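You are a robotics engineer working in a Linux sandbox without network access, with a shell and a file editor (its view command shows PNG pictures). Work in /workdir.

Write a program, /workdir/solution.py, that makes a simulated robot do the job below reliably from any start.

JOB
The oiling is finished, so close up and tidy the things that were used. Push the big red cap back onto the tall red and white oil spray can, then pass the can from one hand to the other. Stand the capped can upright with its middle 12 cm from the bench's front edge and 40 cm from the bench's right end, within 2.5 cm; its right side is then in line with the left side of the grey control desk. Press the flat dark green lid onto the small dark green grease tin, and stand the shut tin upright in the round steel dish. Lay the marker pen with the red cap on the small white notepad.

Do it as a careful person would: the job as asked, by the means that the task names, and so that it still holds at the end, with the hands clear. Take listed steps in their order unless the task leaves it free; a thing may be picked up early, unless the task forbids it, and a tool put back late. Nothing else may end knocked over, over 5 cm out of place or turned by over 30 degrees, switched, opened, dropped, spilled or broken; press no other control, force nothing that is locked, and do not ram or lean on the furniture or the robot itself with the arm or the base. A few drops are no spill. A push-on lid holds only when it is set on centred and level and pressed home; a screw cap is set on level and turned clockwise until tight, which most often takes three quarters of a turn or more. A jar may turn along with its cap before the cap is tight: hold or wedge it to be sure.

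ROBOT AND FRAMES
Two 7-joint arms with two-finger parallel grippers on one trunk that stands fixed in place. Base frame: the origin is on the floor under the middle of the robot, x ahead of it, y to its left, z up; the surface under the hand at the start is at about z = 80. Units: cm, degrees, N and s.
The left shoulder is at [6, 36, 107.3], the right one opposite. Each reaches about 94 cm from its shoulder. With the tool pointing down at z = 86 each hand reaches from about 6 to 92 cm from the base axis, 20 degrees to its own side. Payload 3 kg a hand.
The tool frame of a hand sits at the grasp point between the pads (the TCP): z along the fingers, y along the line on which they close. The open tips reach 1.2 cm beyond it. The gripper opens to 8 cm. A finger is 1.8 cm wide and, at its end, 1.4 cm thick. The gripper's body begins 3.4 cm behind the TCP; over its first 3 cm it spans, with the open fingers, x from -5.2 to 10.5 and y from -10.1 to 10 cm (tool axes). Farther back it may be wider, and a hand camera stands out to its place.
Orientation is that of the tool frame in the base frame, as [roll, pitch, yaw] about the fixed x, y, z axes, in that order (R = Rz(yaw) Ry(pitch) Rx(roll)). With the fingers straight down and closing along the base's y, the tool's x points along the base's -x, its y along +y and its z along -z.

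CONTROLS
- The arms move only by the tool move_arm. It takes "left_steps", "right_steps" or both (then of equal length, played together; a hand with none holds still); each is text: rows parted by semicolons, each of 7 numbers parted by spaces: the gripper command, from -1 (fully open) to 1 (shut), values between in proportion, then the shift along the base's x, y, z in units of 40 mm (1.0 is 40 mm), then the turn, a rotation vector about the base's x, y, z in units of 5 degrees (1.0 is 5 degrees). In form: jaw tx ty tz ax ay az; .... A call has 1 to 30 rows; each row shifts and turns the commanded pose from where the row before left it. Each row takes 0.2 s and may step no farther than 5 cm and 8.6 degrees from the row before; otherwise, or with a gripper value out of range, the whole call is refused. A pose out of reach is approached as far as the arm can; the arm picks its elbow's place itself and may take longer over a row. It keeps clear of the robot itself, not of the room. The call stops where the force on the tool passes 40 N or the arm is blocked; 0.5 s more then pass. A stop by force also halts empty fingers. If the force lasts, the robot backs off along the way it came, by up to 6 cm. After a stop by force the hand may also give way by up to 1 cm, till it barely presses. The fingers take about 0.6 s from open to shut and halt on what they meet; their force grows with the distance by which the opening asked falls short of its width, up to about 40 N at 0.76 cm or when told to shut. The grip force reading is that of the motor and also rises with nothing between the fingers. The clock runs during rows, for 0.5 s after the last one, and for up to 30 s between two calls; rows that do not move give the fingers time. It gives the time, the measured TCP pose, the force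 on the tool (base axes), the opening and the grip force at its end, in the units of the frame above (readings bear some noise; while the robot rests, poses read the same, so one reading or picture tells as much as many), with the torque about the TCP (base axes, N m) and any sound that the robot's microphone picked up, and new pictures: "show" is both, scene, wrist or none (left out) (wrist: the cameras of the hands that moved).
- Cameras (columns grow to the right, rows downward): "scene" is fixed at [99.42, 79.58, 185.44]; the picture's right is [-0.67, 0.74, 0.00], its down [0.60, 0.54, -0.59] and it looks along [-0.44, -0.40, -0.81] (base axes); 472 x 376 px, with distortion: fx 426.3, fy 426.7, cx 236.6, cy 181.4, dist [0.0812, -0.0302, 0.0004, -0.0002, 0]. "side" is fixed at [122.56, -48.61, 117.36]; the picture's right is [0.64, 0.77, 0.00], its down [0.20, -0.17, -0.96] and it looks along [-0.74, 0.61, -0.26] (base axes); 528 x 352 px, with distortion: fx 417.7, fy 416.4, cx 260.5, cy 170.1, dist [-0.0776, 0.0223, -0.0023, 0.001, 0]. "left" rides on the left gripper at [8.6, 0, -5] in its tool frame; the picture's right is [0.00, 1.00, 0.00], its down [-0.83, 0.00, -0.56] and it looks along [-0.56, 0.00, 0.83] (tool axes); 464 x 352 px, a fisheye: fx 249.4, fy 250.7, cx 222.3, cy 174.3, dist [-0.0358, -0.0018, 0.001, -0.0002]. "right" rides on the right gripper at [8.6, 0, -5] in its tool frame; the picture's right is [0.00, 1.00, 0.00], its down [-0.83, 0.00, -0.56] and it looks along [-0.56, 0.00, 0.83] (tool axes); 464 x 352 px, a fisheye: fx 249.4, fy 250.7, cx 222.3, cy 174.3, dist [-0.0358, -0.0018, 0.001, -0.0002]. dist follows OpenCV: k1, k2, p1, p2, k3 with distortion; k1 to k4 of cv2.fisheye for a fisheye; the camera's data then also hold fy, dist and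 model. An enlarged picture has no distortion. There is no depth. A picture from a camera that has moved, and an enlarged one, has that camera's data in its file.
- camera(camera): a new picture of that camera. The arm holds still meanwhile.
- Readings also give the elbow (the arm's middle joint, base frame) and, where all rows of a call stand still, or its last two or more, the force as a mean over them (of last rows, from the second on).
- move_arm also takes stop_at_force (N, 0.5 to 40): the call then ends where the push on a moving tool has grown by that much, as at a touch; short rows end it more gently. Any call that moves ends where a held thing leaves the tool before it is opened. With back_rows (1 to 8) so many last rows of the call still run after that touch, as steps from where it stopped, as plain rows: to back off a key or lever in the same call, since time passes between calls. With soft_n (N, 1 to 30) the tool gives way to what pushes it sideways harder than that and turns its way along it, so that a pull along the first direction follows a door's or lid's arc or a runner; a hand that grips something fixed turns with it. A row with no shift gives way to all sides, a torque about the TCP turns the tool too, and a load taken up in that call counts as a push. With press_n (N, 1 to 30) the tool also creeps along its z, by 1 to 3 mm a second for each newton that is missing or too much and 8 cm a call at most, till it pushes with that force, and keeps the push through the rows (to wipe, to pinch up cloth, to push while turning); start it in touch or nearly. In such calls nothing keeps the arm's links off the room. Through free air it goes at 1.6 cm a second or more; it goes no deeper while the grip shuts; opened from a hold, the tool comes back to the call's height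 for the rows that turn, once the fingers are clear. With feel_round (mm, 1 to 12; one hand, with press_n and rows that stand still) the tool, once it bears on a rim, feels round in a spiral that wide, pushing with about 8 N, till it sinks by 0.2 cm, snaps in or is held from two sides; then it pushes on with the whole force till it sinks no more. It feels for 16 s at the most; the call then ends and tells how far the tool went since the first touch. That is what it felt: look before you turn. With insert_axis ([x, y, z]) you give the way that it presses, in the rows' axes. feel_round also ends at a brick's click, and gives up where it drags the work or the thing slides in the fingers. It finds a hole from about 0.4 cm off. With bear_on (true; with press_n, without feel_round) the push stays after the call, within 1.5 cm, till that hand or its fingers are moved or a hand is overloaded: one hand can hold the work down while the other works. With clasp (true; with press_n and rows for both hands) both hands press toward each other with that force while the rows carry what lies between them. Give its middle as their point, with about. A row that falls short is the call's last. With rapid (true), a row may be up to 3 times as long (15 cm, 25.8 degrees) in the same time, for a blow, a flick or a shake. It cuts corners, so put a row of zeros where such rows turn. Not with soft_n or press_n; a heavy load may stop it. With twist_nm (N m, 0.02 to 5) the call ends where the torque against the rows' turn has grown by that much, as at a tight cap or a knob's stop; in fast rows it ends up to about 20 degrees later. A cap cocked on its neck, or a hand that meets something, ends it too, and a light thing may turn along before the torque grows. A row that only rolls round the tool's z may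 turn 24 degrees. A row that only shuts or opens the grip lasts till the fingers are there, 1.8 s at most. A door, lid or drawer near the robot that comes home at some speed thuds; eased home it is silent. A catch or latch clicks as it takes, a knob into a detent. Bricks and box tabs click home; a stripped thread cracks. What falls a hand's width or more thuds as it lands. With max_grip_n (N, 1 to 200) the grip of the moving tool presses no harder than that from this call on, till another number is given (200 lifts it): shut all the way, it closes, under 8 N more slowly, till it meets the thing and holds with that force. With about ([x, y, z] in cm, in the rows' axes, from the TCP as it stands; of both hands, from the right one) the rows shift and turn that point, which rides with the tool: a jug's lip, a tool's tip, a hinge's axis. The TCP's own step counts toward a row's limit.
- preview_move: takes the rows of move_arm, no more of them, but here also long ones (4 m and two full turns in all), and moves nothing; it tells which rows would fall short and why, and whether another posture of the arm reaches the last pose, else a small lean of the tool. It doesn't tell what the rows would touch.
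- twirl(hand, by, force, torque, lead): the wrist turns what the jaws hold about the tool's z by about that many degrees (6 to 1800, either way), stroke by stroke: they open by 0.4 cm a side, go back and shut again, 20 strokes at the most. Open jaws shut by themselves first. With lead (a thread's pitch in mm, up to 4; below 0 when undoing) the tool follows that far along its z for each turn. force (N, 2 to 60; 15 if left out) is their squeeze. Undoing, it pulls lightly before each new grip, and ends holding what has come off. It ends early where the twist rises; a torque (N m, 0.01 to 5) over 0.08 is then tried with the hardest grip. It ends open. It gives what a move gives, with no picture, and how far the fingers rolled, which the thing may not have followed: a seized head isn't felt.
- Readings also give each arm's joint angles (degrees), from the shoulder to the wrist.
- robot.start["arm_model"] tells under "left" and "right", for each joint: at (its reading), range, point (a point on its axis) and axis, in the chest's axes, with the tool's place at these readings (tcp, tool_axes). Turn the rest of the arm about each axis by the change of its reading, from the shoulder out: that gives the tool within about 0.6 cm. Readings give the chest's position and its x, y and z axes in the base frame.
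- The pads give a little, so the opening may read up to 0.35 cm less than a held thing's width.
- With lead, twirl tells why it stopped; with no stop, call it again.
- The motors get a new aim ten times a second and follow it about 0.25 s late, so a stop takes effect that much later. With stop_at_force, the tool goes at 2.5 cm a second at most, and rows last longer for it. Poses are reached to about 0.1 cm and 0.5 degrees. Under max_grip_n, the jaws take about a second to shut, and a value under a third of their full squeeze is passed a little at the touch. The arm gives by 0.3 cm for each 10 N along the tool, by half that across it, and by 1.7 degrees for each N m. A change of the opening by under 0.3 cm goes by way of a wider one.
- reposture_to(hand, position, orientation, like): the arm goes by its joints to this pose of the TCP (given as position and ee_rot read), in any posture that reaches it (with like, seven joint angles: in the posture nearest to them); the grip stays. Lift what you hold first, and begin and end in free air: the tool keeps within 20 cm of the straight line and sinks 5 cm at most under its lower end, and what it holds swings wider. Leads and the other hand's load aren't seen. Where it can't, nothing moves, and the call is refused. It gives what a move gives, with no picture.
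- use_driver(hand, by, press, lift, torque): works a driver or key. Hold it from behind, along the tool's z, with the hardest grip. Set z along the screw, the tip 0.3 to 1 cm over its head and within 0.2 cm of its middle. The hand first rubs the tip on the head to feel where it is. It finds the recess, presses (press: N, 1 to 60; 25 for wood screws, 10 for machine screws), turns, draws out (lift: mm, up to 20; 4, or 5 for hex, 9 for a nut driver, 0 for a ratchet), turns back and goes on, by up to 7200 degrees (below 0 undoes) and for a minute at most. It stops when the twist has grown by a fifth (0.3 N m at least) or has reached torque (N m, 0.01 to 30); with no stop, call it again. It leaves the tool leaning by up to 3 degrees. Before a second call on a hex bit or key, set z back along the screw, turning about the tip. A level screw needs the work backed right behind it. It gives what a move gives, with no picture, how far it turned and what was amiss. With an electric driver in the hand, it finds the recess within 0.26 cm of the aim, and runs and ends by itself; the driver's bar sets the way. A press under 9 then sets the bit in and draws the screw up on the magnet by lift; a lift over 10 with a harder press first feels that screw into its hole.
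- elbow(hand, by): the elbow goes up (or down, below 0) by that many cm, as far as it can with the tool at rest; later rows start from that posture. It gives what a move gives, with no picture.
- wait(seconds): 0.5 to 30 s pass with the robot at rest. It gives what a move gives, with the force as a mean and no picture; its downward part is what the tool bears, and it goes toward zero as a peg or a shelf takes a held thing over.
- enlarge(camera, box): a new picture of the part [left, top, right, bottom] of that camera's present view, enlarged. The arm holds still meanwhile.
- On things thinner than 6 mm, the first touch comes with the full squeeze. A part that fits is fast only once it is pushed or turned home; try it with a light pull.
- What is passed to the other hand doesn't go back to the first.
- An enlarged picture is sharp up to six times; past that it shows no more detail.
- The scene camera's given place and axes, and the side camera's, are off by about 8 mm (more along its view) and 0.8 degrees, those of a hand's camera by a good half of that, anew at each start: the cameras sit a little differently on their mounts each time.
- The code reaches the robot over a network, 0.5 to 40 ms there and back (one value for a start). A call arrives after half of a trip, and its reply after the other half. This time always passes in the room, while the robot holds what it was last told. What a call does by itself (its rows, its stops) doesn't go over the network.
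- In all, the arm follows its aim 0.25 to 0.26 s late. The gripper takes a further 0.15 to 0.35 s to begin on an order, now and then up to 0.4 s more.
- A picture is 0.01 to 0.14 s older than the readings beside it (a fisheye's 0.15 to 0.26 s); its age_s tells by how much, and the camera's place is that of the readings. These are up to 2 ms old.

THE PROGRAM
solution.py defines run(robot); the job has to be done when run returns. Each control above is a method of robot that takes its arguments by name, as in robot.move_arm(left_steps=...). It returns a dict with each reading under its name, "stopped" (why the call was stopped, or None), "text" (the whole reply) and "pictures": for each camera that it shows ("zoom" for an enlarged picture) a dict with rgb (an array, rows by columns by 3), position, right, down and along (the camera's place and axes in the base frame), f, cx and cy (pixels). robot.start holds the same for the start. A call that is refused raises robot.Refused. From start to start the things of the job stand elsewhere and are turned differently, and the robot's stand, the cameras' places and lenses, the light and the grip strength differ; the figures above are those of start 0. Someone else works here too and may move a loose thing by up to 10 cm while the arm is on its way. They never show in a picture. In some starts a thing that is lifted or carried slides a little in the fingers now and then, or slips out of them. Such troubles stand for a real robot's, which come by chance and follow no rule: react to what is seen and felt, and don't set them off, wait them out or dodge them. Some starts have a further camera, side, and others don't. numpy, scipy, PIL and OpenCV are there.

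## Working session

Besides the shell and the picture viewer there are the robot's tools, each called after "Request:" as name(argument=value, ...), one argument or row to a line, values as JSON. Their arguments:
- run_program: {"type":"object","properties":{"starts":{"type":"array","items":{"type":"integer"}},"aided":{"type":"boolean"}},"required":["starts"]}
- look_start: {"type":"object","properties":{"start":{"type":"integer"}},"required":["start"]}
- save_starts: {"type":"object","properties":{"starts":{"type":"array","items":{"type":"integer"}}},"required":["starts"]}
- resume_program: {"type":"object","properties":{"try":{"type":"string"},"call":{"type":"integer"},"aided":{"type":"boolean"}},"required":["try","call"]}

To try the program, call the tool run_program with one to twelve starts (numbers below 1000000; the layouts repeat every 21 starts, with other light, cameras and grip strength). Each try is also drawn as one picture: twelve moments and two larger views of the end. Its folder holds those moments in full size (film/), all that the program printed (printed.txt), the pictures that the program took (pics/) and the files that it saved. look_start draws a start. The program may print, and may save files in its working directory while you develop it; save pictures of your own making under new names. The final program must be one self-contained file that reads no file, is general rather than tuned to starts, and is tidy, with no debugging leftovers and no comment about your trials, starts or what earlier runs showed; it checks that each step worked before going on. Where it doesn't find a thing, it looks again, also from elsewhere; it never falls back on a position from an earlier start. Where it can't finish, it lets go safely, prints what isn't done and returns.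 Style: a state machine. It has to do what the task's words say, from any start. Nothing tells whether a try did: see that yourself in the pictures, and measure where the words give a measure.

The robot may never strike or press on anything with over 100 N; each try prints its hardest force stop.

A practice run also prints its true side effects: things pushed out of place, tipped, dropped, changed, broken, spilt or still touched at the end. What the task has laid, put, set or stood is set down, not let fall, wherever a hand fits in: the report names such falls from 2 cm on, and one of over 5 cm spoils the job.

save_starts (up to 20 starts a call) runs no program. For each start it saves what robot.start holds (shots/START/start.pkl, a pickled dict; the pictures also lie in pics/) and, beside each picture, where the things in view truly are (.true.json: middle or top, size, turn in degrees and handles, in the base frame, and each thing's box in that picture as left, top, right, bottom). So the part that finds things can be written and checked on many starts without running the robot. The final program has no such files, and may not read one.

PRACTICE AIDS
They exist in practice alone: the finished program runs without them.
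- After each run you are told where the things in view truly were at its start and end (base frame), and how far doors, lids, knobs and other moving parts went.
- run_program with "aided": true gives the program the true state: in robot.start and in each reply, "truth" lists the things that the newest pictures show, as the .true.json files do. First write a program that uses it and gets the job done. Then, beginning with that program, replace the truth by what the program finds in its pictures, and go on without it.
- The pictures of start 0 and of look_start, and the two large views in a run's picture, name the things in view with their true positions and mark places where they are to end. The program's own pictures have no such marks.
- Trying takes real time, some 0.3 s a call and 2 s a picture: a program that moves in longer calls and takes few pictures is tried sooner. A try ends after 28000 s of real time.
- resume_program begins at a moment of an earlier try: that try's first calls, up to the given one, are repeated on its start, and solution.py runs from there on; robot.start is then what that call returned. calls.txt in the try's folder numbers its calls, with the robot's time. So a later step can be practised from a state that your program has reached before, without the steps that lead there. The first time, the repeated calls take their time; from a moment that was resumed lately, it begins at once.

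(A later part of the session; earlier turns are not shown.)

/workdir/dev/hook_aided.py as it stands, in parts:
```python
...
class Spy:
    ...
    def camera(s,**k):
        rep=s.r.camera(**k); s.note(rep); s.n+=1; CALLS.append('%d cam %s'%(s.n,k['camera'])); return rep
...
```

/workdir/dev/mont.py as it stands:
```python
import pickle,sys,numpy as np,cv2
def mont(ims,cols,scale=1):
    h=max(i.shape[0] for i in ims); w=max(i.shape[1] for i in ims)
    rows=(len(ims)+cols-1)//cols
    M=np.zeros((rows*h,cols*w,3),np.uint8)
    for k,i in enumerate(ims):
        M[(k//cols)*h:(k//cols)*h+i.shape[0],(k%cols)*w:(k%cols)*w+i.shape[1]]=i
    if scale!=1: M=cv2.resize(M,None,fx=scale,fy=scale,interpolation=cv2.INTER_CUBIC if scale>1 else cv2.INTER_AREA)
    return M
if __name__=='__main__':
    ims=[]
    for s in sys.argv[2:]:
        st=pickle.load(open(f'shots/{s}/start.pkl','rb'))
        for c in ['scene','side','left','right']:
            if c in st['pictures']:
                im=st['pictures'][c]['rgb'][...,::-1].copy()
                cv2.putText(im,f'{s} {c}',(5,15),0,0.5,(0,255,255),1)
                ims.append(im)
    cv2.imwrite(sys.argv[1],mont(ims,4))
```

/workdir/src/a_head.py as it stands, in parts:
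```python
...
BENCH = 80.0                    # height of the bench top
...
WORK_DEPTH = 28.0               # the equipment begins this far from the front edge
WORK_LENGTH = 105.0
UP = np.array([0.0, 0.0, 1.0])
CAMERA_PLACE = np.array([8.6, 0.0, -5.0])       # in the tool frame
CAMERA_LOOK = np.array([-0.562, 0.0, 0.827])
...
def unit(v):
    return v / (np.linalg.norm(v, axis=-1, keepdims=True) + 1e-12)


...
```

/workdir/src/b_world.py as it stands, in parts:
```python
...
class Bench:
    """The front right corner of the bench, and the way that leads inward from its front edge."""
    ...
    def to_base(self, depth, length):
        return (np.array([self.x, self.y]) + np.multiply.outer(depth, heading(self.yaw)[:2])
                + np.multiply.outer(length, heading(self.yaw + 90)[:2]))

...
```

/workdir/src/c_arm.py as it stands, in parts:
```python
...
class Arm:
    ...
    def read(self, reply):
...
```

```bash
cd /workdir; cat > dev/tr.sh <<'E'
#!/bin/bash
# tr.sh run from to
awk -v a=$2 -v b=$3 '$1>=a && $1<=b' /workdir/runs/$1/trace.txt | sed -E 's/ j\[[^]]*\]//; s/insert_axis.: \[0, 0, -1\]//' | cut -c1-${4:-300}
E
chmod +x dev/tr.sh; echo 3; dev/tr.sh 009_start3 17 25 420; echo 7;  dev/tr.sh 009_start7 18 25; echo 2; dev/tr.sh 009_start2 92 100; echo 6; dev/tr.sh 009_start6 90 96; echo 8; dev/tr.sh 009_start8 72 83;  echo 5; dev/tr.sh 009_start5 70 78; echo 10; grep -B2 -A3 '40' runs/009_start10/trace.txt | grep -B2 -A3 'passed\|over 40\|stopped.*40' | cut -c1-400
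```

```text
3
17 t39.5 left n22 {} -> [66.81, -12.01, 87.34] [179.8, 0.1, -120.1] w6.89 F[1.2, 0.5, 0.0] T[-0.01, -0.03, 0.01]  
18 pic left again lid
19 t40.4 left n1 {} -> [66.84, -11.97, 83.92] [179.8, 0.1, -120.1] w6.89 F[0.3, 0.0, 0.1] T[0.01, 0.02, -0.02]  
20 t41.9 left n5 {'stop_at_force': 5.0} -> [66.98, -11.94, 81.29] [179.8, 0.1, -120.0] w6.89 F[0.4, 0.0, -0.2] T[-0.03, 0.0, 0.03]  
21 t43.5 left n1 {} -> [66.99, -11.94, 81.31] [179.8, 0.1, -120.0] w4.59 F[0.11, 0.27, 0.04] T[-0.01, -0.04, 0.01]  
22 t50.4 left n27 {} -> [63.89, 6.14, 83.32] [180.0, 0.3, 135.0] w0.03 F[0.1, -0.5, -0.5] T[-0.01, -0.01, -0.02] stopped in row 27 (left hand): the held thing left the tool; the commanded pose is now the measured one {'stopped in row 27 (left hand)': 'the held thing left the tool; the commanded pose is now the measured one'}
23 t51.5 left n3 {} -> [63.88, 6.14, 83.31] [180.0, 0.3, 135.0] w0.03 F[-0.23, 0.05, -0.01] T[0.0, 0.01, 0.0]  
24 t52.6 right n3 {} -> [42.13, -45.96, 110.04] [180.0, 0.0, -179.9] w7.99 F[-0.1, -0.06, -0.16] T[-0.01, -0.03, 0.01]  
25 cam scene
7
18 pic left again lid
19 t47.4 left n1 {} -> [72.24, -7.02, 83.9] [-180.0, -7.8, 45.1] w6.86 F[0.7, -0.3, -0.4] T[0.02, 0.03, 0.03]  
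20 t48.9 left n5 {'stop_at_force': 5.0} -> [72.15, -7.02, 81.43] [-179.9, -7.8, 45.1] w6.86 F[-0.5, -0.4, 0.4] T[-0.04, -0.01, 0.0]  
21 t49.6 left n1 {} -> [72.06, -6.98, 81.44] [-180.0, -7.9, 45.1] w6.86 F[0.4, -0.1, -0.4] T[-0.01, -0.02, 0.01]  
22 t51.2 left n1 {} -> [72.01, -6.98, 81.43] [180.0, -8.2, 44.8] w4.61 F[-0.29, 0.21, 0.32] T[0.0, 0.03, 0.01]  
23 t53.5 left n30 {} -> [72.21, -7.08, 96.99] [179.9, -8.2, 44.8] w0.00 F[0.4, -0.2, 0.6] T[0.0, 0.01, 0.02] stopped in row 9 (left hand): the held thing left the tool; the commanded pose is now the measured one {'stopped in row 9 (left hand)': 'the held thing left the tool; the commanded pose is no
24 t54.6 left n3 {} -> [72.21, -7.06, 97.07] [179.9, -8.2, 44.8] w0.00 F[0.25, -0.1, -0.01] T[0.01, 0.0, -0.01]  
25 t55.7 right n3 {} -> [42.06, -46.17, 110.0] [-179.8, -0.2, -180.0] w8.01 F[-0.03, -0.07, -0.04] T[-0.04, -0.01, 0.02]  
2
92 t181.6 right n22 {} -> [72.93, -15.89, 87.8] [-179.8, 0.1, -90.4] w4.00 F[0.0, -0.3, 0.8] T[0.02, 0.01, -0.03]  
93 pic right again pen
94 t182.5 right n1 {} -> [72.87, -15.96, 84.27] [-179.9, 0.1, -90.4] w4.00 F[-0.8, -1.1, -0.3] T[0.0, 0.03, 0.01]  
95 t184.2 right n6 {'stop_at_force': 5.0} -> [72.89, -15.98, 81.55] [-179.9, 0.1, -90.4] w4.00 F[0.2, -0.6, -0.3] T[-0.03, -0.01, 0.01]  
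96 t185.6 right n1 {} -> [72.85, -16.02, 81.55] [-179.9, 0.0, -90.4] w1.61 F[-0.08, -0.29, 0.06] T[-0.01, 0.0, -0.01]  
97 t188.3 right n11 {} -> [64.44, -16.61, 89.38] [-179.6, 0.3, -110.2] w0.00 F[-1.95, -0.36, -0.26] T[-0.01, 0.01, 0.0] stopped in row 11 (right hand): the held thing left the tool; the commanded pose is now the measured one {'stopped in row 11 (right hand)': 'the held thing left the tool; the comma
98 t189.4 left n3 {} -> [41.96, 46.06, 110.02] [-179.8, 0.2, 179.8] w5.86 F[0.18, 0.14, 0.01] T[0.01, 0.03, 0.01]  
99 t190.5 right n3 {} -> [64.45, -16.6, 89.38] [-179.6, 0.3, -110.2] w0.00 F[-0.19, 0.01, -0.09] T[-0.01, 0.03, -0.01]  
100 cam scene
6
90 t174.6 left n14 {} -> [42.02, 46.15, 109.96] [179.8, 0.0, 180.0] w5.93 F[-0.67, 0.83, 0.12] T[0.01, -0.02, 0.0]  
91 t179.6 right n22 {} -> [68.12, -16.04, 87.75] [180.0, 0.0, -89.7] w3.96 F[0.7, -0.1, 0.5] T[-0.05, 0.01, 0.0]  
92 pic right again pen
93 t180.4 right n1 {} -> [67.56, -16.89, 84.19] [-179.8, 0.0, -90.7] w3.96 F[0.3, -0.4, 1.2] T[-0.01, -0.02, 0.0]  
94 t181.9 right n6 {'stop_at_force': 5.0} -> [67.4, -17.03, 82.91] [-180.0, 0.0, -90.7] w3.96 F[-0.1, 0.1, 1.3] T[0.0, 0.02, 0.02] stopped in row 5 (right hand): the force on the tool changed by as much as was asked; the commanded pose now lies on the row's line, as far along as the tool got {'stopp
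95 t183.1 left n3 {} -> [42.06, 46.13, 109.94] [179.8, 0.0, 180.0] w5.93 F[0.07, 0.09, 0.09] T[0.0, -0.02, 0.05]  
96 t184.2 right n3 {} -> [67.4, -17.03, 82.92] [-179.9, 0.0, -90.7] w3.96 F[-0.01, -0.03, -0.06] T[0.04, -0.02, 0.02]  
8
72 t162.2 right n3 {} -> [68.84, 2.74, 87.37] [-179.9, 0.4, 164.7] w4.56 F[-0.1, 0.6, -0.5] T[0.0, 0.0, -0.03]  
73 pic right align
74 t163.0 right n1 {} -> [68.75, 2.71, 87.02] [-179.9, 0.4, 164.7] w4.56 F[0.0, 0.7, 0.3] T[0.0, 0.01, 0.02]  
75 pic right align
76 t163.8 right n1 {} -> [68.81, 2.61, 86.62] [-179.9, 0.4, 164.7] w4.56 F[0.0, -0.4, 0.0] T[0.01, -0.03, 0.0]  
77 pic right align
78 t164.6 right n1 {} -> [68.96, 2.74, 86.61] [-179.9, 0.4, 164.7] w4.56 F[1.0, -0.7, -0.3] T[-0.05, 0.02, 0.02]  
79 t165.9 right n13 {'stop_at_force': 3.0} -> [69.01, 2.75, 86.35] [-179.9, 0.4, 164.7] w4.56 F[0.0, 0.6, 1.2] T[-0.02, 0.02, -0.01] stopped in row 4 (right hand): the force on the tool changed by as much as was asked; the commanded pose now lies on the row's line, as far along as the tool got {'sto
80 t168.1 right n8 {'press_n': 6, '} -> [68.99, 2.79, 86.34] [-179.9, 0.5, 164.7] w4.56 F[0.35, -0.22, 5.39] T[0.01, 0.1, 0.0]  
81 t170.2 right n8 {'press_n': 12, '} -> [69.02, 2.81, 86.32] [-179.8, 0.5, 164.7] w4.56 F[-1.13, -0.92, 10.99] T[-0.13, 0.11, -0.02]  
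82 t172.3 right n8 {'press_n': 22, '} -> [69.11, 2.87, 86.29] [-179.7, 0.7, 164.7] w4.57 F[-4.09, -2.84, 20.65] T[-0.33, 0.19, 0.0]  
83 t173.4 left n3 {} -> [42.07, 46.13, 109.98] [-179.9, -0.1, 179.6] w7.99 F[-0.14, -0.12, -0.07] T[0.03, 0.02, 0.01]  
5
70 t157.9 left n1 {} -> [75.67, 2.53, 86.55] [180.0, 0.5, 165.0] w4.60 F[-0.3, 0.1, -1.3] T[-0.02, 0.0, -0.01]  
71 t159.4 left n12 {'stop_at_force': 3.0} -> [75.76, 2.55, 86.33] [180.0, 0.5, 165.0] w4.60 F[0.1, 0.1, 0.2] T[-0.01, 0.04, 0.01] stopped in row 5 (left hand): the force on the tool changed by as much as was asked; the commanded pose now lies on the row's line, as far along as the tool got {'stopped
72 t161.6 left n8 {'press_n': 6, '} -> [75.71, 2.53, 85.79] [179.9, 0.5, 165.0] w4.59 F[-0.8, 0.27, 3.01] T[-0.01, 0.03, 0.03]  
73 t163.7 left n8 {'press_n': 12, '} -> [75.75, 2.53, 85.64] [180.0, 0.8, 165.0] w4.61 F[-3.16, 0.66, 10.27] T[0.01, -0.01, 0.0]  {'heard': 'snap'}
74 t165.2 left n1 {} -> [75.74, 2.55, 85.64] [180.0, 0.8, 165.0] w7.01 F[0.04, -0.25, 0.22] T[-0.05, -0.03, 0.01]  
75 t166.1 left n2 {} -> [75.67, 2.56, 89.85] [-180.0, 0.4, 165.0] w7.01 F[0.5, 0.8, -0.5] T[0.05, 0.01, -0.01]  
76 t166.8 left n1 {} -> [75.78, 2.61, 90.67] [-180.0, 0.4, 165.0] w7.01 F[0.3, 0.1, -0.9] T[0.0, 0.01, 0.0]  
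77 t170.1 left n11 {} -> [75.88, 2.69, 91.29] [180.0, 0.2, -179.8] w6.86 F[0.5, -0.8, -0.1] T[0.0, 0.01, 0.02]  
78 pic left again tin
10
99 pic right base pad
100 t195.2 right n3 {} -> [58.56, -16.48, 84.18] [179.7, -8.5, -133.6] w1.58 F[-0.6, 0.4, -0.5] T[0.01, -0.01, 0.0] j[31, 26, -10, 119, 2, 44, -26]  
101 t196.9 right n6 {'stop_at_force': 3.0} -> [58.57, -16.46, 82.14] [179.9, -8.4, -133.7] w1.57 F[-0.5, -0.1, 1.5] T[-0.04, 0.0, 0.0] j[31, 28, -10, 119, 2, 41, -26] stopped in row 6 (right hand): the force on the tool passed its limit at 40 N (the readings are from after the stop); the commanded pose is now the measured one {'stopped in row 6 (right hand)': 'the force on the tool passed its limi
102 t197.8 right n1 {} -> [58.58, -16.45, 82.14] [179.9, -8.4, -133.7] w3.07 F[0.22, -0.15, 0.43] T[0.01, 0.03, 0.03] j[31, 28, -10, 119, 2, 41, -26]  
103 t198.9 right n3 {} -> [58.43, -16.45, 87.32] [179.9, -8.4, -133.7] w3.07 F[-0.3, 0.0, -0.3] T[0.04, 0.0, 0.02] j[31, 22, -10, 119, 0, 47, -25]  
104 t203.9 right n22 {} -> [64.55, -1.82, 113.17] [-179.9, -26.0, 150.1] w7.98 F[0.21, 0.18, 0.27] T[-0.01, 0.03, 0.01] j[29, 37, -9, 56, 26, 104, 53]  
```

```bash
cd /workdir; cat > dev/dl.py <<'E'
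import pickle,cv2,glob,numpy as np,sys
sys.path.insert(0,'/workdir/dev')
from mont import mont
from scipy.spatial.transform import Rotation
np.set_printoptions(precision=2,suppress=True,linewidth=200)
def load(run):
    L=pickle.load(open(f'/workdir/runs/{run}/log.pkl','rb'))
    for e in L:
        e['pic']['rgb']=cv2.imdecode(e['pic']['rgb'],1); e['run']=run
        e['tcp']=np.array(e['last'][e['cam']+'_position']); e['R']=Rotation.from_euler('xyz',e['last'][e['cam']+'_ee_rot'],degrees=True).as_matrix()
    return L
def runs(*pats): return sorted({r.split('/')[-1] for p in pats for r in glob.glob('/workdir/runs/'+p)})
E
python3 - <<'E'
import sys; sys.path.insert(0,'dev')
from dl import *
ims=[]
for r in runs('009_start[1-6]'):
    for e in load(r):
        if e['tag']=='fing':
            p=e['pic']; im=p['rgb'][...,::-1].copy(); ims.append(im)
            A=np.column_stack([p['right'],p['down'],p['along']])
            if len(ims)<5: print(e['cam'],(np.array(p['position'])-e['tcp'])@e['R'],p['along']@e['R'],p['f'],p['cx'],p['cy'],e['last'][e['cam']+'_gripper_width'],p.keys())
big=[cv2.resize(i[120:290,a:a+150],None,fx=3,fy=3,interpolation=cv2.INTER_CUBIC) for i in ims[:2] for a in (0,314)]
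cv2.imwrite('dev/a.png',np.vstack([mont(ims[:12],6,300/464),mont(big,4)]))
E
```

```text
right [ 8.62 -0.03 -5.  ] [-0.56  0.    0.83] 299.4 231.3 62.4 8.01 dict_keys(['position', 'right', 'down', 'along', 'f', 'cx', 'cy', 'age_s', 'rgb'])
left [ 8.65  0.06 -5.04] [-0.56 -0.    0.83] 299.4 231.3 62.4 8.0 dict_keys(['position', 'right', 'down', 'along', 'f', 'cx', 'cy', 'age_s', 'rgb'])
right [ 8.61  0.05 -5.03] [-0.56  0.    0.83] 299.4 231.3 62.4 8.02 dict_keys(['position', 'right', 'down', 'along', 'f', 'cx', 'cy', 'age_s', 'rgb'])
left [ 8.6  -0.12 -5.1 ] [-0.56  0.    0.83] 299.4 231.3 62.4 8.03 dict_keys(['position', 'right', 'down', 'along', 'f', 'cx', 'cy', 'age_s', 'rgb'])
```

View /workdir/dev/a.png

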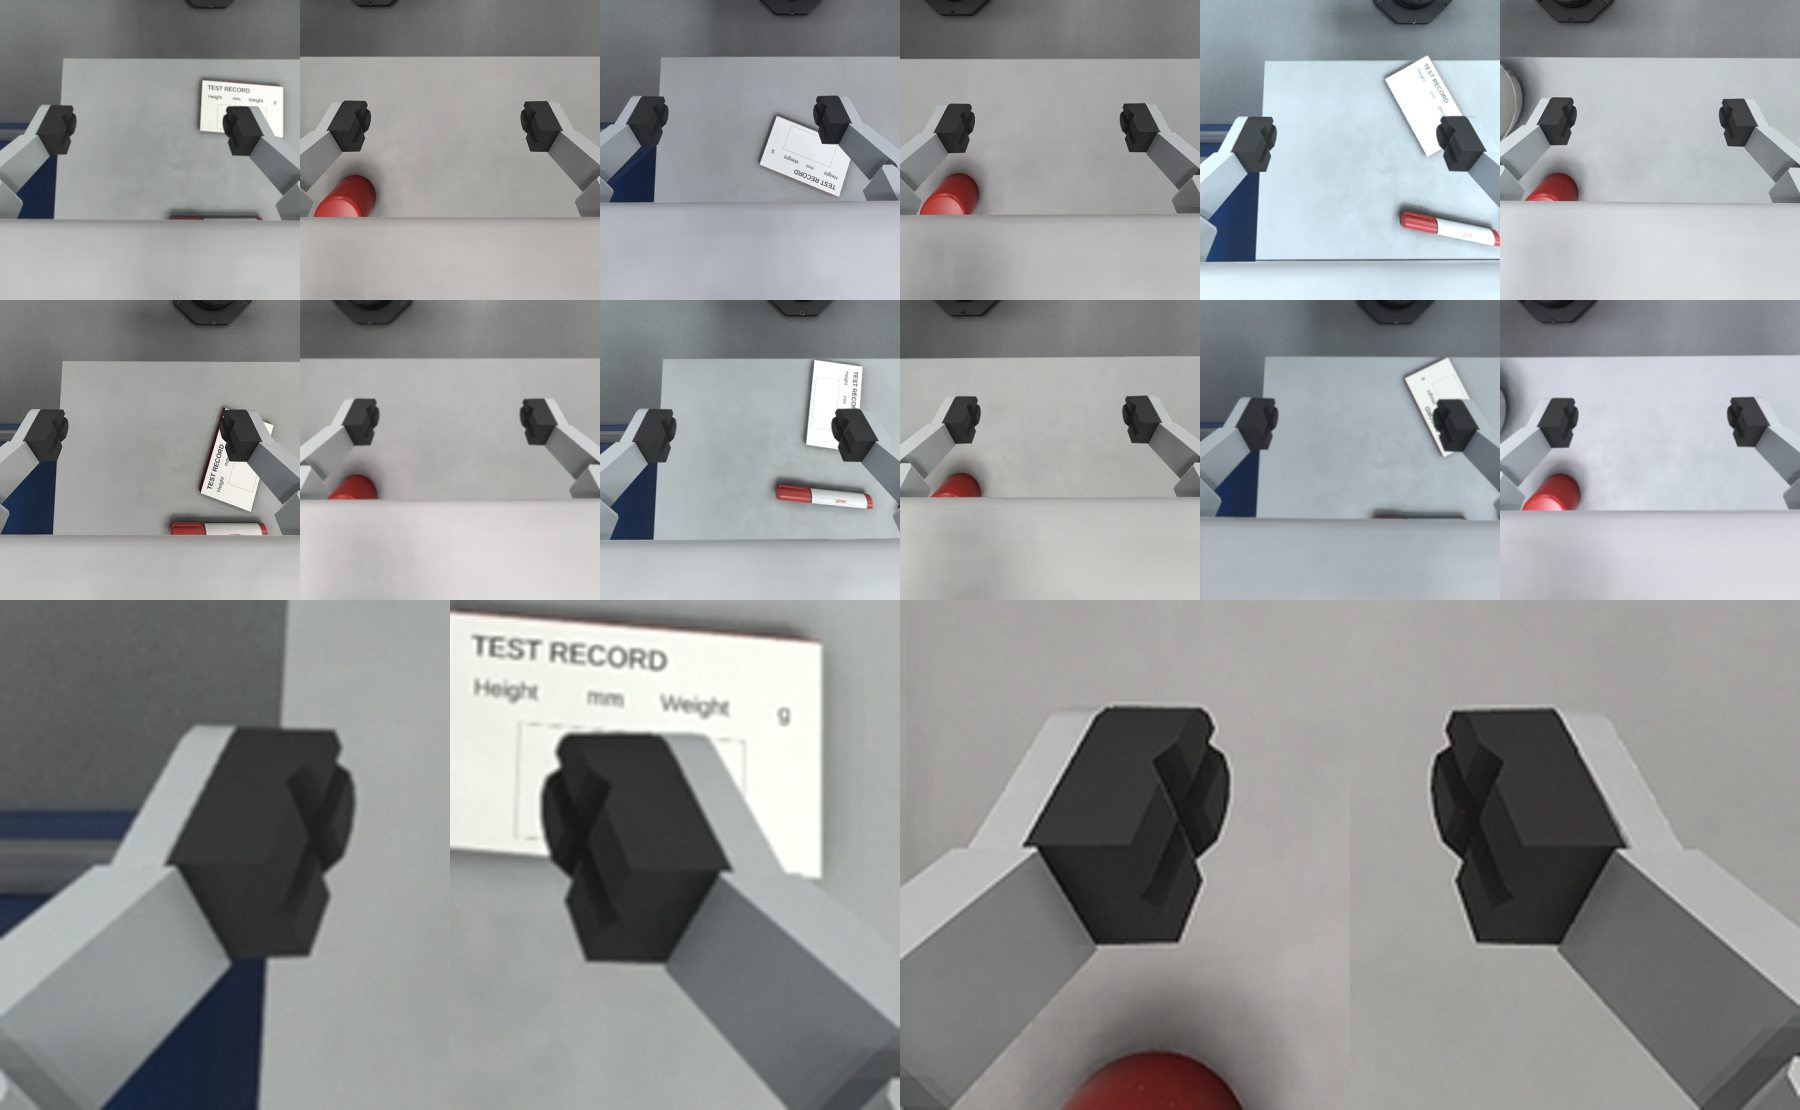

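```bash
cd /workdir; cat > dev/fingfit.py <<'E'
import sys; sys.path.insert(0,'/workdir/dev')
from dl import *
from scipy.optimize import least_squares
from scipy.ndimage import map_coordinates as mc
E=[e for r in runs('009_*') for e in load(r) if e['tag']=='fing']
A0=np.array([[0,-0.8270,-0.5622],[1,0,0],[0,-0.5622,0.8270]]); C0=np.array([8.6,0,-5.03])
def segs(g,w):
    xf,xb,yo,yb,zt,zb,yi=g; h=w/2
    S=[((xf,h+.1,zt),(xf,h+yo-.15,zt)),((xf,h+yo,zt-.2),(xf,h+yo,zb+.15)),((xf-.3,h+yb,zb),(xb+.15,h+yb,zb)),((xb,h+yb-.1,zb),(xb,h+.1,zb)),((xb,h+yi,zb+.1),(xb,h+yi,zb+.6))]
    P=[];T=[]
    for sd in(1,-1):
        for a,b in S:
            a=np.array(a)*[1,sd,1];b=np.array(b)*[1,sd,1]
            P.append(np.linspace(a,b,6)); T.append(np.tile((b-a)*sd,(6,1)))
    return np.vstack(P),np.vstack(T)
def proj(e,P,x):
    R=Rotation.from_rotvec(x[3:],degrees=True).as_matrix(); c=(P-C0-x[:3])@R@A0; p=e['pic']
    return c[:,:2]/c[:,2:]*p['f']+[p['cx'],p['cy']]
def geo(e,g,x):
    P,T=segs(g,e['last'][e['cam']+'_gripper_width']); u=proj(e,P,x); t=proj(e,P+.01*T,x)-u; t/=np.linalg.norm(t,axis=1,keepdims=True)
    return u,np.column_stack([t[:,1],-t[:,0]])
g=np.array([.88,-.88,.8,.75,1.2,-.7,0]); X=np.zeros((len(E),6))
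for i,e in enumerate(E):
    G=e['G']=np.log(e['pic']['rgb'].mean(2)+20); Gs=cv2.GaussianBlur(G,(0,0),2.0); best=-9
    for dz in np.arange(-1.2,1.3,.3):
        u,n=geo(e,g,np.r_[np.array([-.56,0,.83])*dz,0,0,0])
        D=np.mgrid[-50:51:2,-50:51:2].reshape(2,-1).T; U=u+D[:,None]
        s=(mc(Gs,(U+2*n).T[::-1],order=1,mode='nearest')-mc(Gs,(U-2*n).T[::-1],order=1,mode='nearest')).mean(0); k=s.argmax()
        if s[k]>best: best=s[k]; tgt=u+D[k]
    X[i,:3]=least_squares(lambda x:(geo(e,g,np.r_[x,0,0,0])[0]-tgt).ravel(),np.zeros(3)).x
for rng in (5,3,2):
    M=[]
    for e,x in zip(E,X):
        u,n=geo(e,g,x); s=np.arange(-rng,rng+.01,.1); U=u[:,None]+s[:,None]*n[:,None]; G=cv2.GaussianBlur(e['pic']['rgb'].mean(2),(0,0),.8)
        d=mc(G,(U+.7*n[:,None]).T[::-1],order=3)-mc(G,(U-.7*n[:,None]).T[::-1],order=3); M.append((u+s[d.argmax(0)][:,None]*n,n))
    def res(v):
        g=v[:7]; X=v[7:].reshape(-1,6); r=[((geo(e,g,x)[0]-m)*n).sum(1) for e,x,(m,n) in zip(E,X,M)]
        return np.concatenate(r+[(X/[.4,.4,.4,.45,.45,.45]).ravel()*.7,[(g[0]+g[1])*30,g[6]*30,(g[4]-1.2)*10]])
    r=least_squares(res,np.r_[g,X.ravel()],loss='soft_l1',f_scale=.7,max_nfev=12); g=r.x[:7]; X=r.x[7:].reshape(-1,6)
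    print(g,np.median(abs(r.fun[:60*len(E)])))
print(X.mean(0),X.std(0)); print(r.fun[:60*len(E)].reshape(len(E),10,6).mean(0))
E
python3 dev/fingfit.py; python3 -c "
import sys; sys.path.insert(0,'dev')
from dl import *
np.set_printoptions(precision=8)
print(load('009_start1')[0]['pic']['along'])"
```

```text
[ 0.9  -0.9   0.87  0.81  1.27 -0.62 -0.02] 0.22687283209450548
[ 0.88 -0.88  0.9   0.82  1.34 -0.58 -0.02] 0.21227593290290947
[ 0.88 -0.88  0.91  0.82  1.34 -0.58 -0.02] 0.2030558390952758
[-0.02 -0.11 -0.16 -0.14  0.11 -0.25] [0.28 0.34 0.39 0.44 0.12 0.6 ]
[[ 0.78 -0.04 -0.2   0.01 -0.19  0.08]
 [ 0.02  0.38 -0.   -0.1  -0.22 -0.27]
 [ 0.08  0.1   0.05  0.   -0.02 -0.02]
 [-0.24 -0.14 -0.04  0.08  0.2   0.33]
 [ 0.07  0.04  0.   -0.03 -0.05 -0.09]
 [ 0.08 -0.31 -0.25  0.1  -0.19 -0.56]
 [ 0.25  0.47 -0.01 -0.05 -0.12 -0.11]
 [-0.13 -0.07 -0.04 -0.02  0.01  0.05]
 [-0.03  0.33 -0.08 -0.39  0.01  0.15]
 [-0.01  0.    0.    0.02 -0.02 -0.04]]
[ 0.2491 -0.0046 -0.9685]
```

```bash
cd /workdir; cat > src/e_view.py <<'E'
# ----------------------------------------------------------------- pictures

WIDE_BOX = [100, 10, 345, 235]
FINGER_BOX = [90, 200, 355, 351]
CLOSE_BOX = [130, 140, 320, 330]


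def ramp(value, low, high):
    return np.clip((value - low) / (high - low), 0, 1)


def climb(score, start, steps, rounds=5):
    """Searches round the start on ever finer grids; returns the best point and its score."""
    best = np.array(start, float)
    grid = np.stack(np.meshgrid(*[np.arange(-2, 3)] * len(best)), -1).reshape(-1, len(best)) * steps
    for _ in range(rounds):
        scores = score(best + grid)
        best, grid = best + grid[scores.argmax()], grid / 2
    return best, float(scores.max())


def sample(image, pixels):
    """The image's values at pixels of any shape; zero outside it."""
    flat = pixels.reshape(-1, 2).astype(np.float32)
    rows = np.pad(flat, ((0, -len(flat) % 1024), (0, 0))).reshape(-1, 1024, 2)
    values = cv2.remap(image, rows, None, cv2.INTER_LINEAR).reshape(-1, *image.shape[2:])
    return values[:len(flat)].reshape(pixels.shape[:-1] + image.shape[2:])


def blurred(image, sigma):
    return cv2.GaussianBlur(image, (0, 0), sigma)


def slopes(image):
    return cv2.Sobel(image, -1, 1, 0) / 8, cv2.Sobel(image, -1, 0, 1) / 8


class View:
    """An enlarged picture of a hand's camera."""

    def __init__(self, picture, arm):
        self.arm, self.tcp, self.tool = arm, arm.position, arm.axes
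        self.given_place = np.array(picture["position"], float)
        self.axes = np.column_stack([picture["right"], picture["down"], picture["along"]])
        self.f, self.centre = picture["f"], np.array([picture["cx"], picture["cy"]])
        self.rgb = picture["rgb"].astype(np.float32)
        self.shade = np.log(self.rgb + 30)
        self.open = np.ones(self.rgb.shape[:2], np.float32)
        self.colours, self.edges = {}, {}

    @property
    def eye(self):
        return self.given_place + self.tool @ self.arm.camera_shift

    def project(self, points):
        seen = (points - self.eye) @ self.axes
        return seen[..., :2] / np.maximum(seen[..., 2:], 0.1) * self.f + self.centre

    def trace(self, points, tangents):
        """Pixels of points on lines, the lines' normals there, and the tangents' lengths in pixels."""
        pixels = self.project(points)
        along = (self.project(points + 0.01 * tangents) - pixels) * 100
        return pixels, unit(along[..., ::-1] * [1, -1]), np.linalg.norm(along, axis=-1)

    def hide(self, points):
        """Leaves the part of the picture that the points span out of all searches."""
        hull = cv2.convexHull(np.clip(self.project(points), -2000, 2000).astype(np.int32))
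        cv2.fillConvexPoly(self.open, hull, 0.0)

    def step(self, points, tangents, image):
        """How much the image rises across the lines, to their left as the picture shows them."""
        pixels, normals, _ = self.trace(points, tangents)
        return sample(image, pixels + normals) - sample(image, pixels - normals), pixels

    def edge(self, pixels, normals, sigma):
        """Squared contrast across the normals and along them, at that blur."""
        if sigma not in self.edges:
            dx, dy = slopes(blurred(self.shade, 0.9))
            self.edges[sigma] = blurred(np.dstack([(dx * dx).mean(2), (dx * dy).mean(2), (dy * dy).mean(2)]), sigma)
        xx, xy, yy = np.moveaxis(sample(self.edges[sigma], pixels), -1, 0)
        nx, ny = normals[..., 0], normals[..., 1]
        across = np.maximum(xx * nx * nx + 2 * xy * nx * ny + yy * ny * ny, 0)
        return across, xx + yy - across

    def read_colours(self, bench):
        """Maps how red, green and so on each pixel is, with the bench top as the grey."""
        depth, length = np.meshgrid(np.arange(1.0, WORK_DEPTH - 2), np.arange(1.0, WORK_LENGTH))
        pixels = self.project(np.dstack([bench.to_base(depth, length), np.full(depth.shape, BENCH)]))
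        pixels = pixels[sample(self.open, pixels) > 0.99]
        grey = np.percentile(sample(self.rgb, pixels) if len(pixels) > 30 else self.rgb.reshape(-1, 3), 60, axis=0)
        r, g, b = np.moveaxis(blurred(self.rgb, 1.0) / grey, -1, 0)
        light = (r + g + b) / 3
        red, green, yellow = ((r - g) / (light + 0.1), (g - (r + b) / 2) / (light + 0.1),
                              (np.minimum(r, g) - b) / (light + 0.1))
        self.features = light, red, green, yellow


def find_camera_shift(view, opening):
    """By how much the camera sits off its given place, from where it sees the dark finger pads."""
    gap = opening / 2
    corners = np.array([[0.88, gap, 1.34], [0.88, gap + 0.9, 1.34], [0.88, gap + 0.9, -0.58],
                        [0.88, gap + 0.82, -0.58], [-0.88, gap + 0.82, -0.58], [-0.88, gap, -0.58], [-0.88, gap, 0.2]])
    lines = [(np.linspace(corners[k], corners[k + 1], 10)[2:-2], corners[k + 1] - corners[k]) for k in (0, 1, 3, 4, 5)]
    points = np.vstack([line * [1, side, 1] for line, _ in lines for side in (1, -1)])
    tangents = np.repeat([way * [side, 1, side] for _, way in lines for side in (1, -1)], 6, axis=0)
    points = view.eye + (points - CAMERA_PLACE) @ view.tool.T
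    grey = view.shade.mean(2)

    def score(shifts, image):
        rise, _ = view.step(points - (shifts @ view.tool.T)[:, None], tangents @ view.tool.T, image)
        return rise.mean(1)

    coarse, fine = blurred(grey, 4.0), blurred(grey, 1.2)
    ticks = np.arange(-1.6, 1.61, 0.1)
    shifts = np.stack(np.meshgrid(ticks, ticks, ticks), -1).reshape(-1, 3)
    shift, contrast = climb(lambda shifts: score(shifts, fine), shifts[score(shifts, coarse).argmax()], 0.05)
    return shift, contrast


E
sed -i 's/CAMERA_PLACE = np.array(\[8.6, 0.0, -5.0\])       #/CAMERA_PLACE = np.array([8.6, 0.0, -5.03])      #/' src/a_head.py
cat > dev/vl.py <<'E'
import sys,types,time; sys.path.insert(0,'/workdir/dev')
from dl import *
exec(''.join(open(f).read() for f in sorted(glob.glob('/workdir/src/[a-f]*.py'))))
def mkview(e,shift):
    return View(e['pic'],types.SimpleNamespace(position=e['tcp'],axes=e['R'],camera_shift=shift))
def prep(run):
    L=load(run); sh={}
    for e in L:
        if e['tag']=='fing' :
            r=find_camera_shift(mkview(e,np.zeros(3)),e['last'][e['cam']+'_gripper_width']); sh[e['cam']]=r[0] if isinstance(r,tuple) else r; e['con']=r
    b=[e['truth']['bench']['top'] for e in L if 'bench' in e['truth']][0]; b=Bench(b[0]-14.2,b[1]-80,0)
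    for e in L: e['view']=mkview(e,sh[e['cam']]); e['bench']=b
    return L
E
python3 - <<'E'
import sys; sys.path.insert(0,'dev')
from vl import *
rows={'can':[],'cap':[],'tin':[],'dish':[],'lid':[],'pen':[],'pad':[]}
for r in runs('009_*'):
    L=prep(r); print(r,[(e['con'][0],round(e['con'][1],2)) for e in L if 'con' in e])
    for e in L[:8]:
        if e['tag']!='survey': continue
        v=e['view']; v.read_colours(e['bench'])
        for n,t in e['truth'].items():
            if n not in rows: continue
            c=np.array(t['centre']); u=v.project(c); R={'can':11,'dish':9,'pen':8,'pad':9}.get(n,5)*v.f/np.linalg.norm(c-v.eye)
            if u.min()<R*.5 or u.max()>464-R*.5: continue
            M=np.array([[60/R,0,60-u[0]*60/R],[0,60/R,60-u[1]*60/R]]); rows[n].append(cv2.warpAffine(e['pic']['rgb'][...,::-1].copy(),M,(120,120),flags=cv2.INTER_CUBIC))
cv2.imwrite('dev/a.png',np.vstack([mont((v*3)[:15] if n!='can' else (v*3)[:30],15) for n,v in rows.items()]))
E
```

```text
009_start1 [(array([ 0.34,  0.02, -0.14]), 0.33), (array([-0.09,  0.23, -0.1 ]), 0.41)]
009_start10 [(array([-0.  , -0.68, -0.54]), 0.33), (array([-0.58, -0.45, -0.15]), 0.4)]
009_start2 [(array([ 0.02,  0.47, -0.49]), 0.36), (array([ 0.34,  0.12, -0.25]), 0.38)]
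009_start3 [(array([-0.03, -0.34,  0.68]), 0.33), (array([ 0.25,  0.1 , -0.57]), 0.39)]
009_start4 [(array([0.16, 0.32, 0.24]), 0.39), (array([ 0.43,  0.03, -0.66]), 0.34)]
009_start5 [(array([-0.07, -0.22,  0.3 ]), 0.34), (array([ 0.18, -0.1 , -0.67]), 0.4)]
009_start6 [(array([-0.4 , -0.28,  0.01]), 0.3), (array([-0.17, -0.15, -0.27]), 0.36)]
009_start7 [(array([-0.06, -0.5 , -0.11]), 0.41), (array([-0.14, -0.02, -0.5 ]), 0.38)]
009_start8 [(array([-1.21,  1.55,  1.74]), 0.18), (array([-0.37, -0.12,  0.59]), 0.31)]
009_start9 [(array([ 0.03, -0.07,  0.37]), 0.37), (array([-0.16,  0.02, -0.42]), 0.32)]
```

View /workdir/dev/a.png

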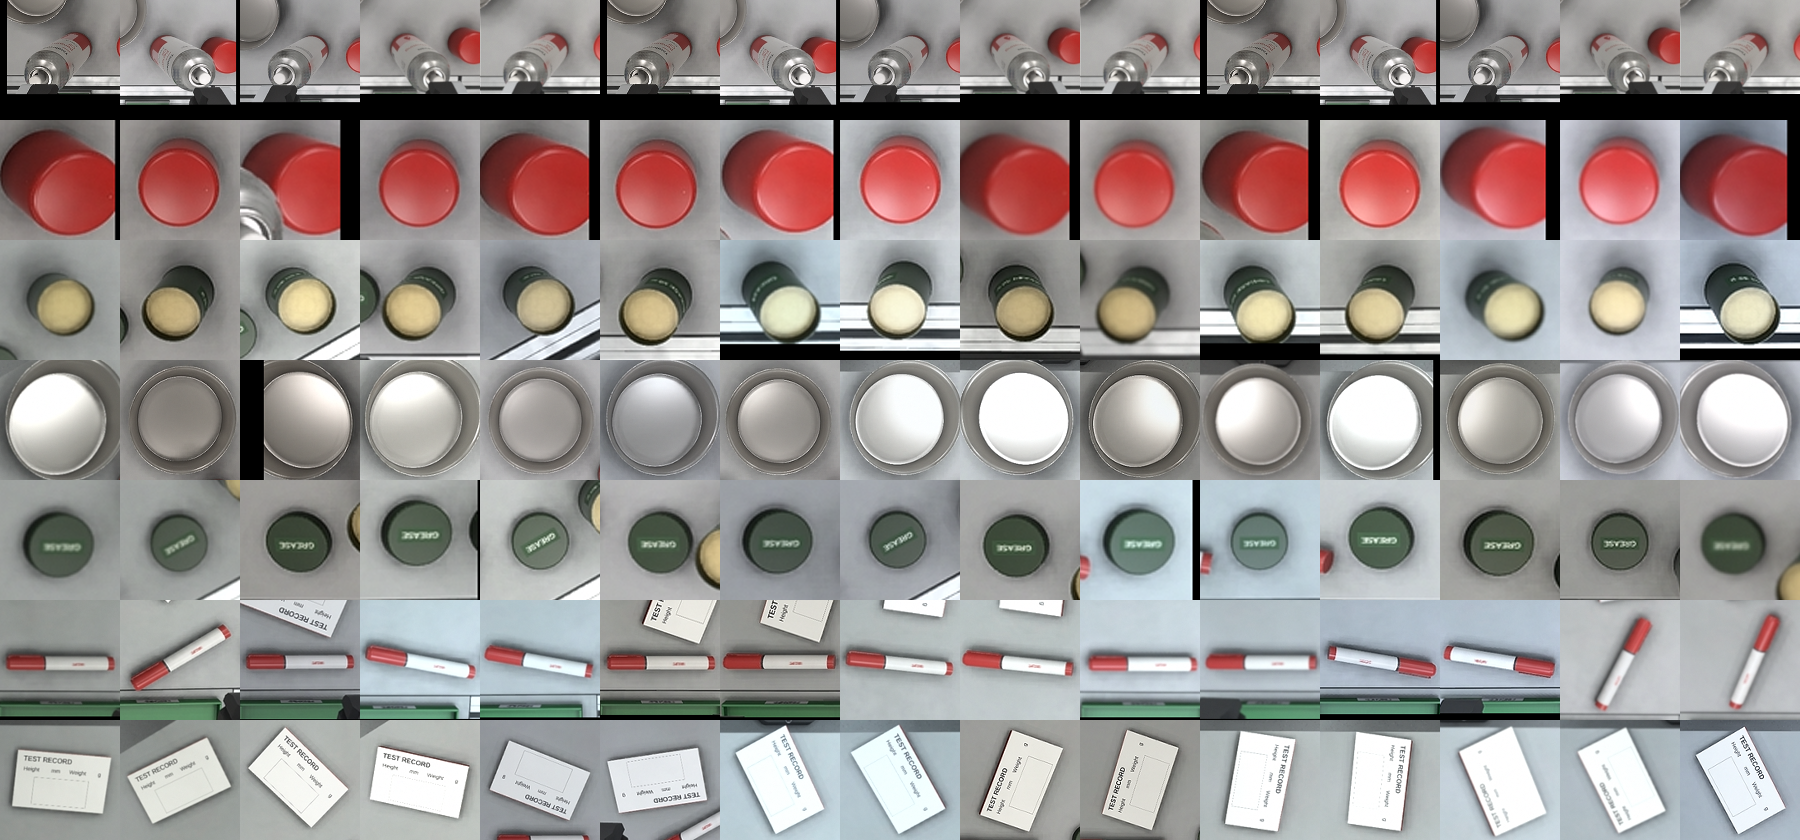

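```bash
cd /workdir; python3 - <<'E'
import sys; sys.path.insert(0,'dev')
from vl import *
L=prep('009_start8'); ims=[e['pic']['rgb'][...,::-1] for e in L if e['tag']=='fing']
L=prep('009_start10'); ims+=[e['pic']['rgb'][...,::-1] for e in L if e['tag'] in('base can','base dish','base pad','again cap','stood','again pen')]
cv2.imwrite('dev/a.png',mont(ims,4))
E
```

```text
(no output)
```

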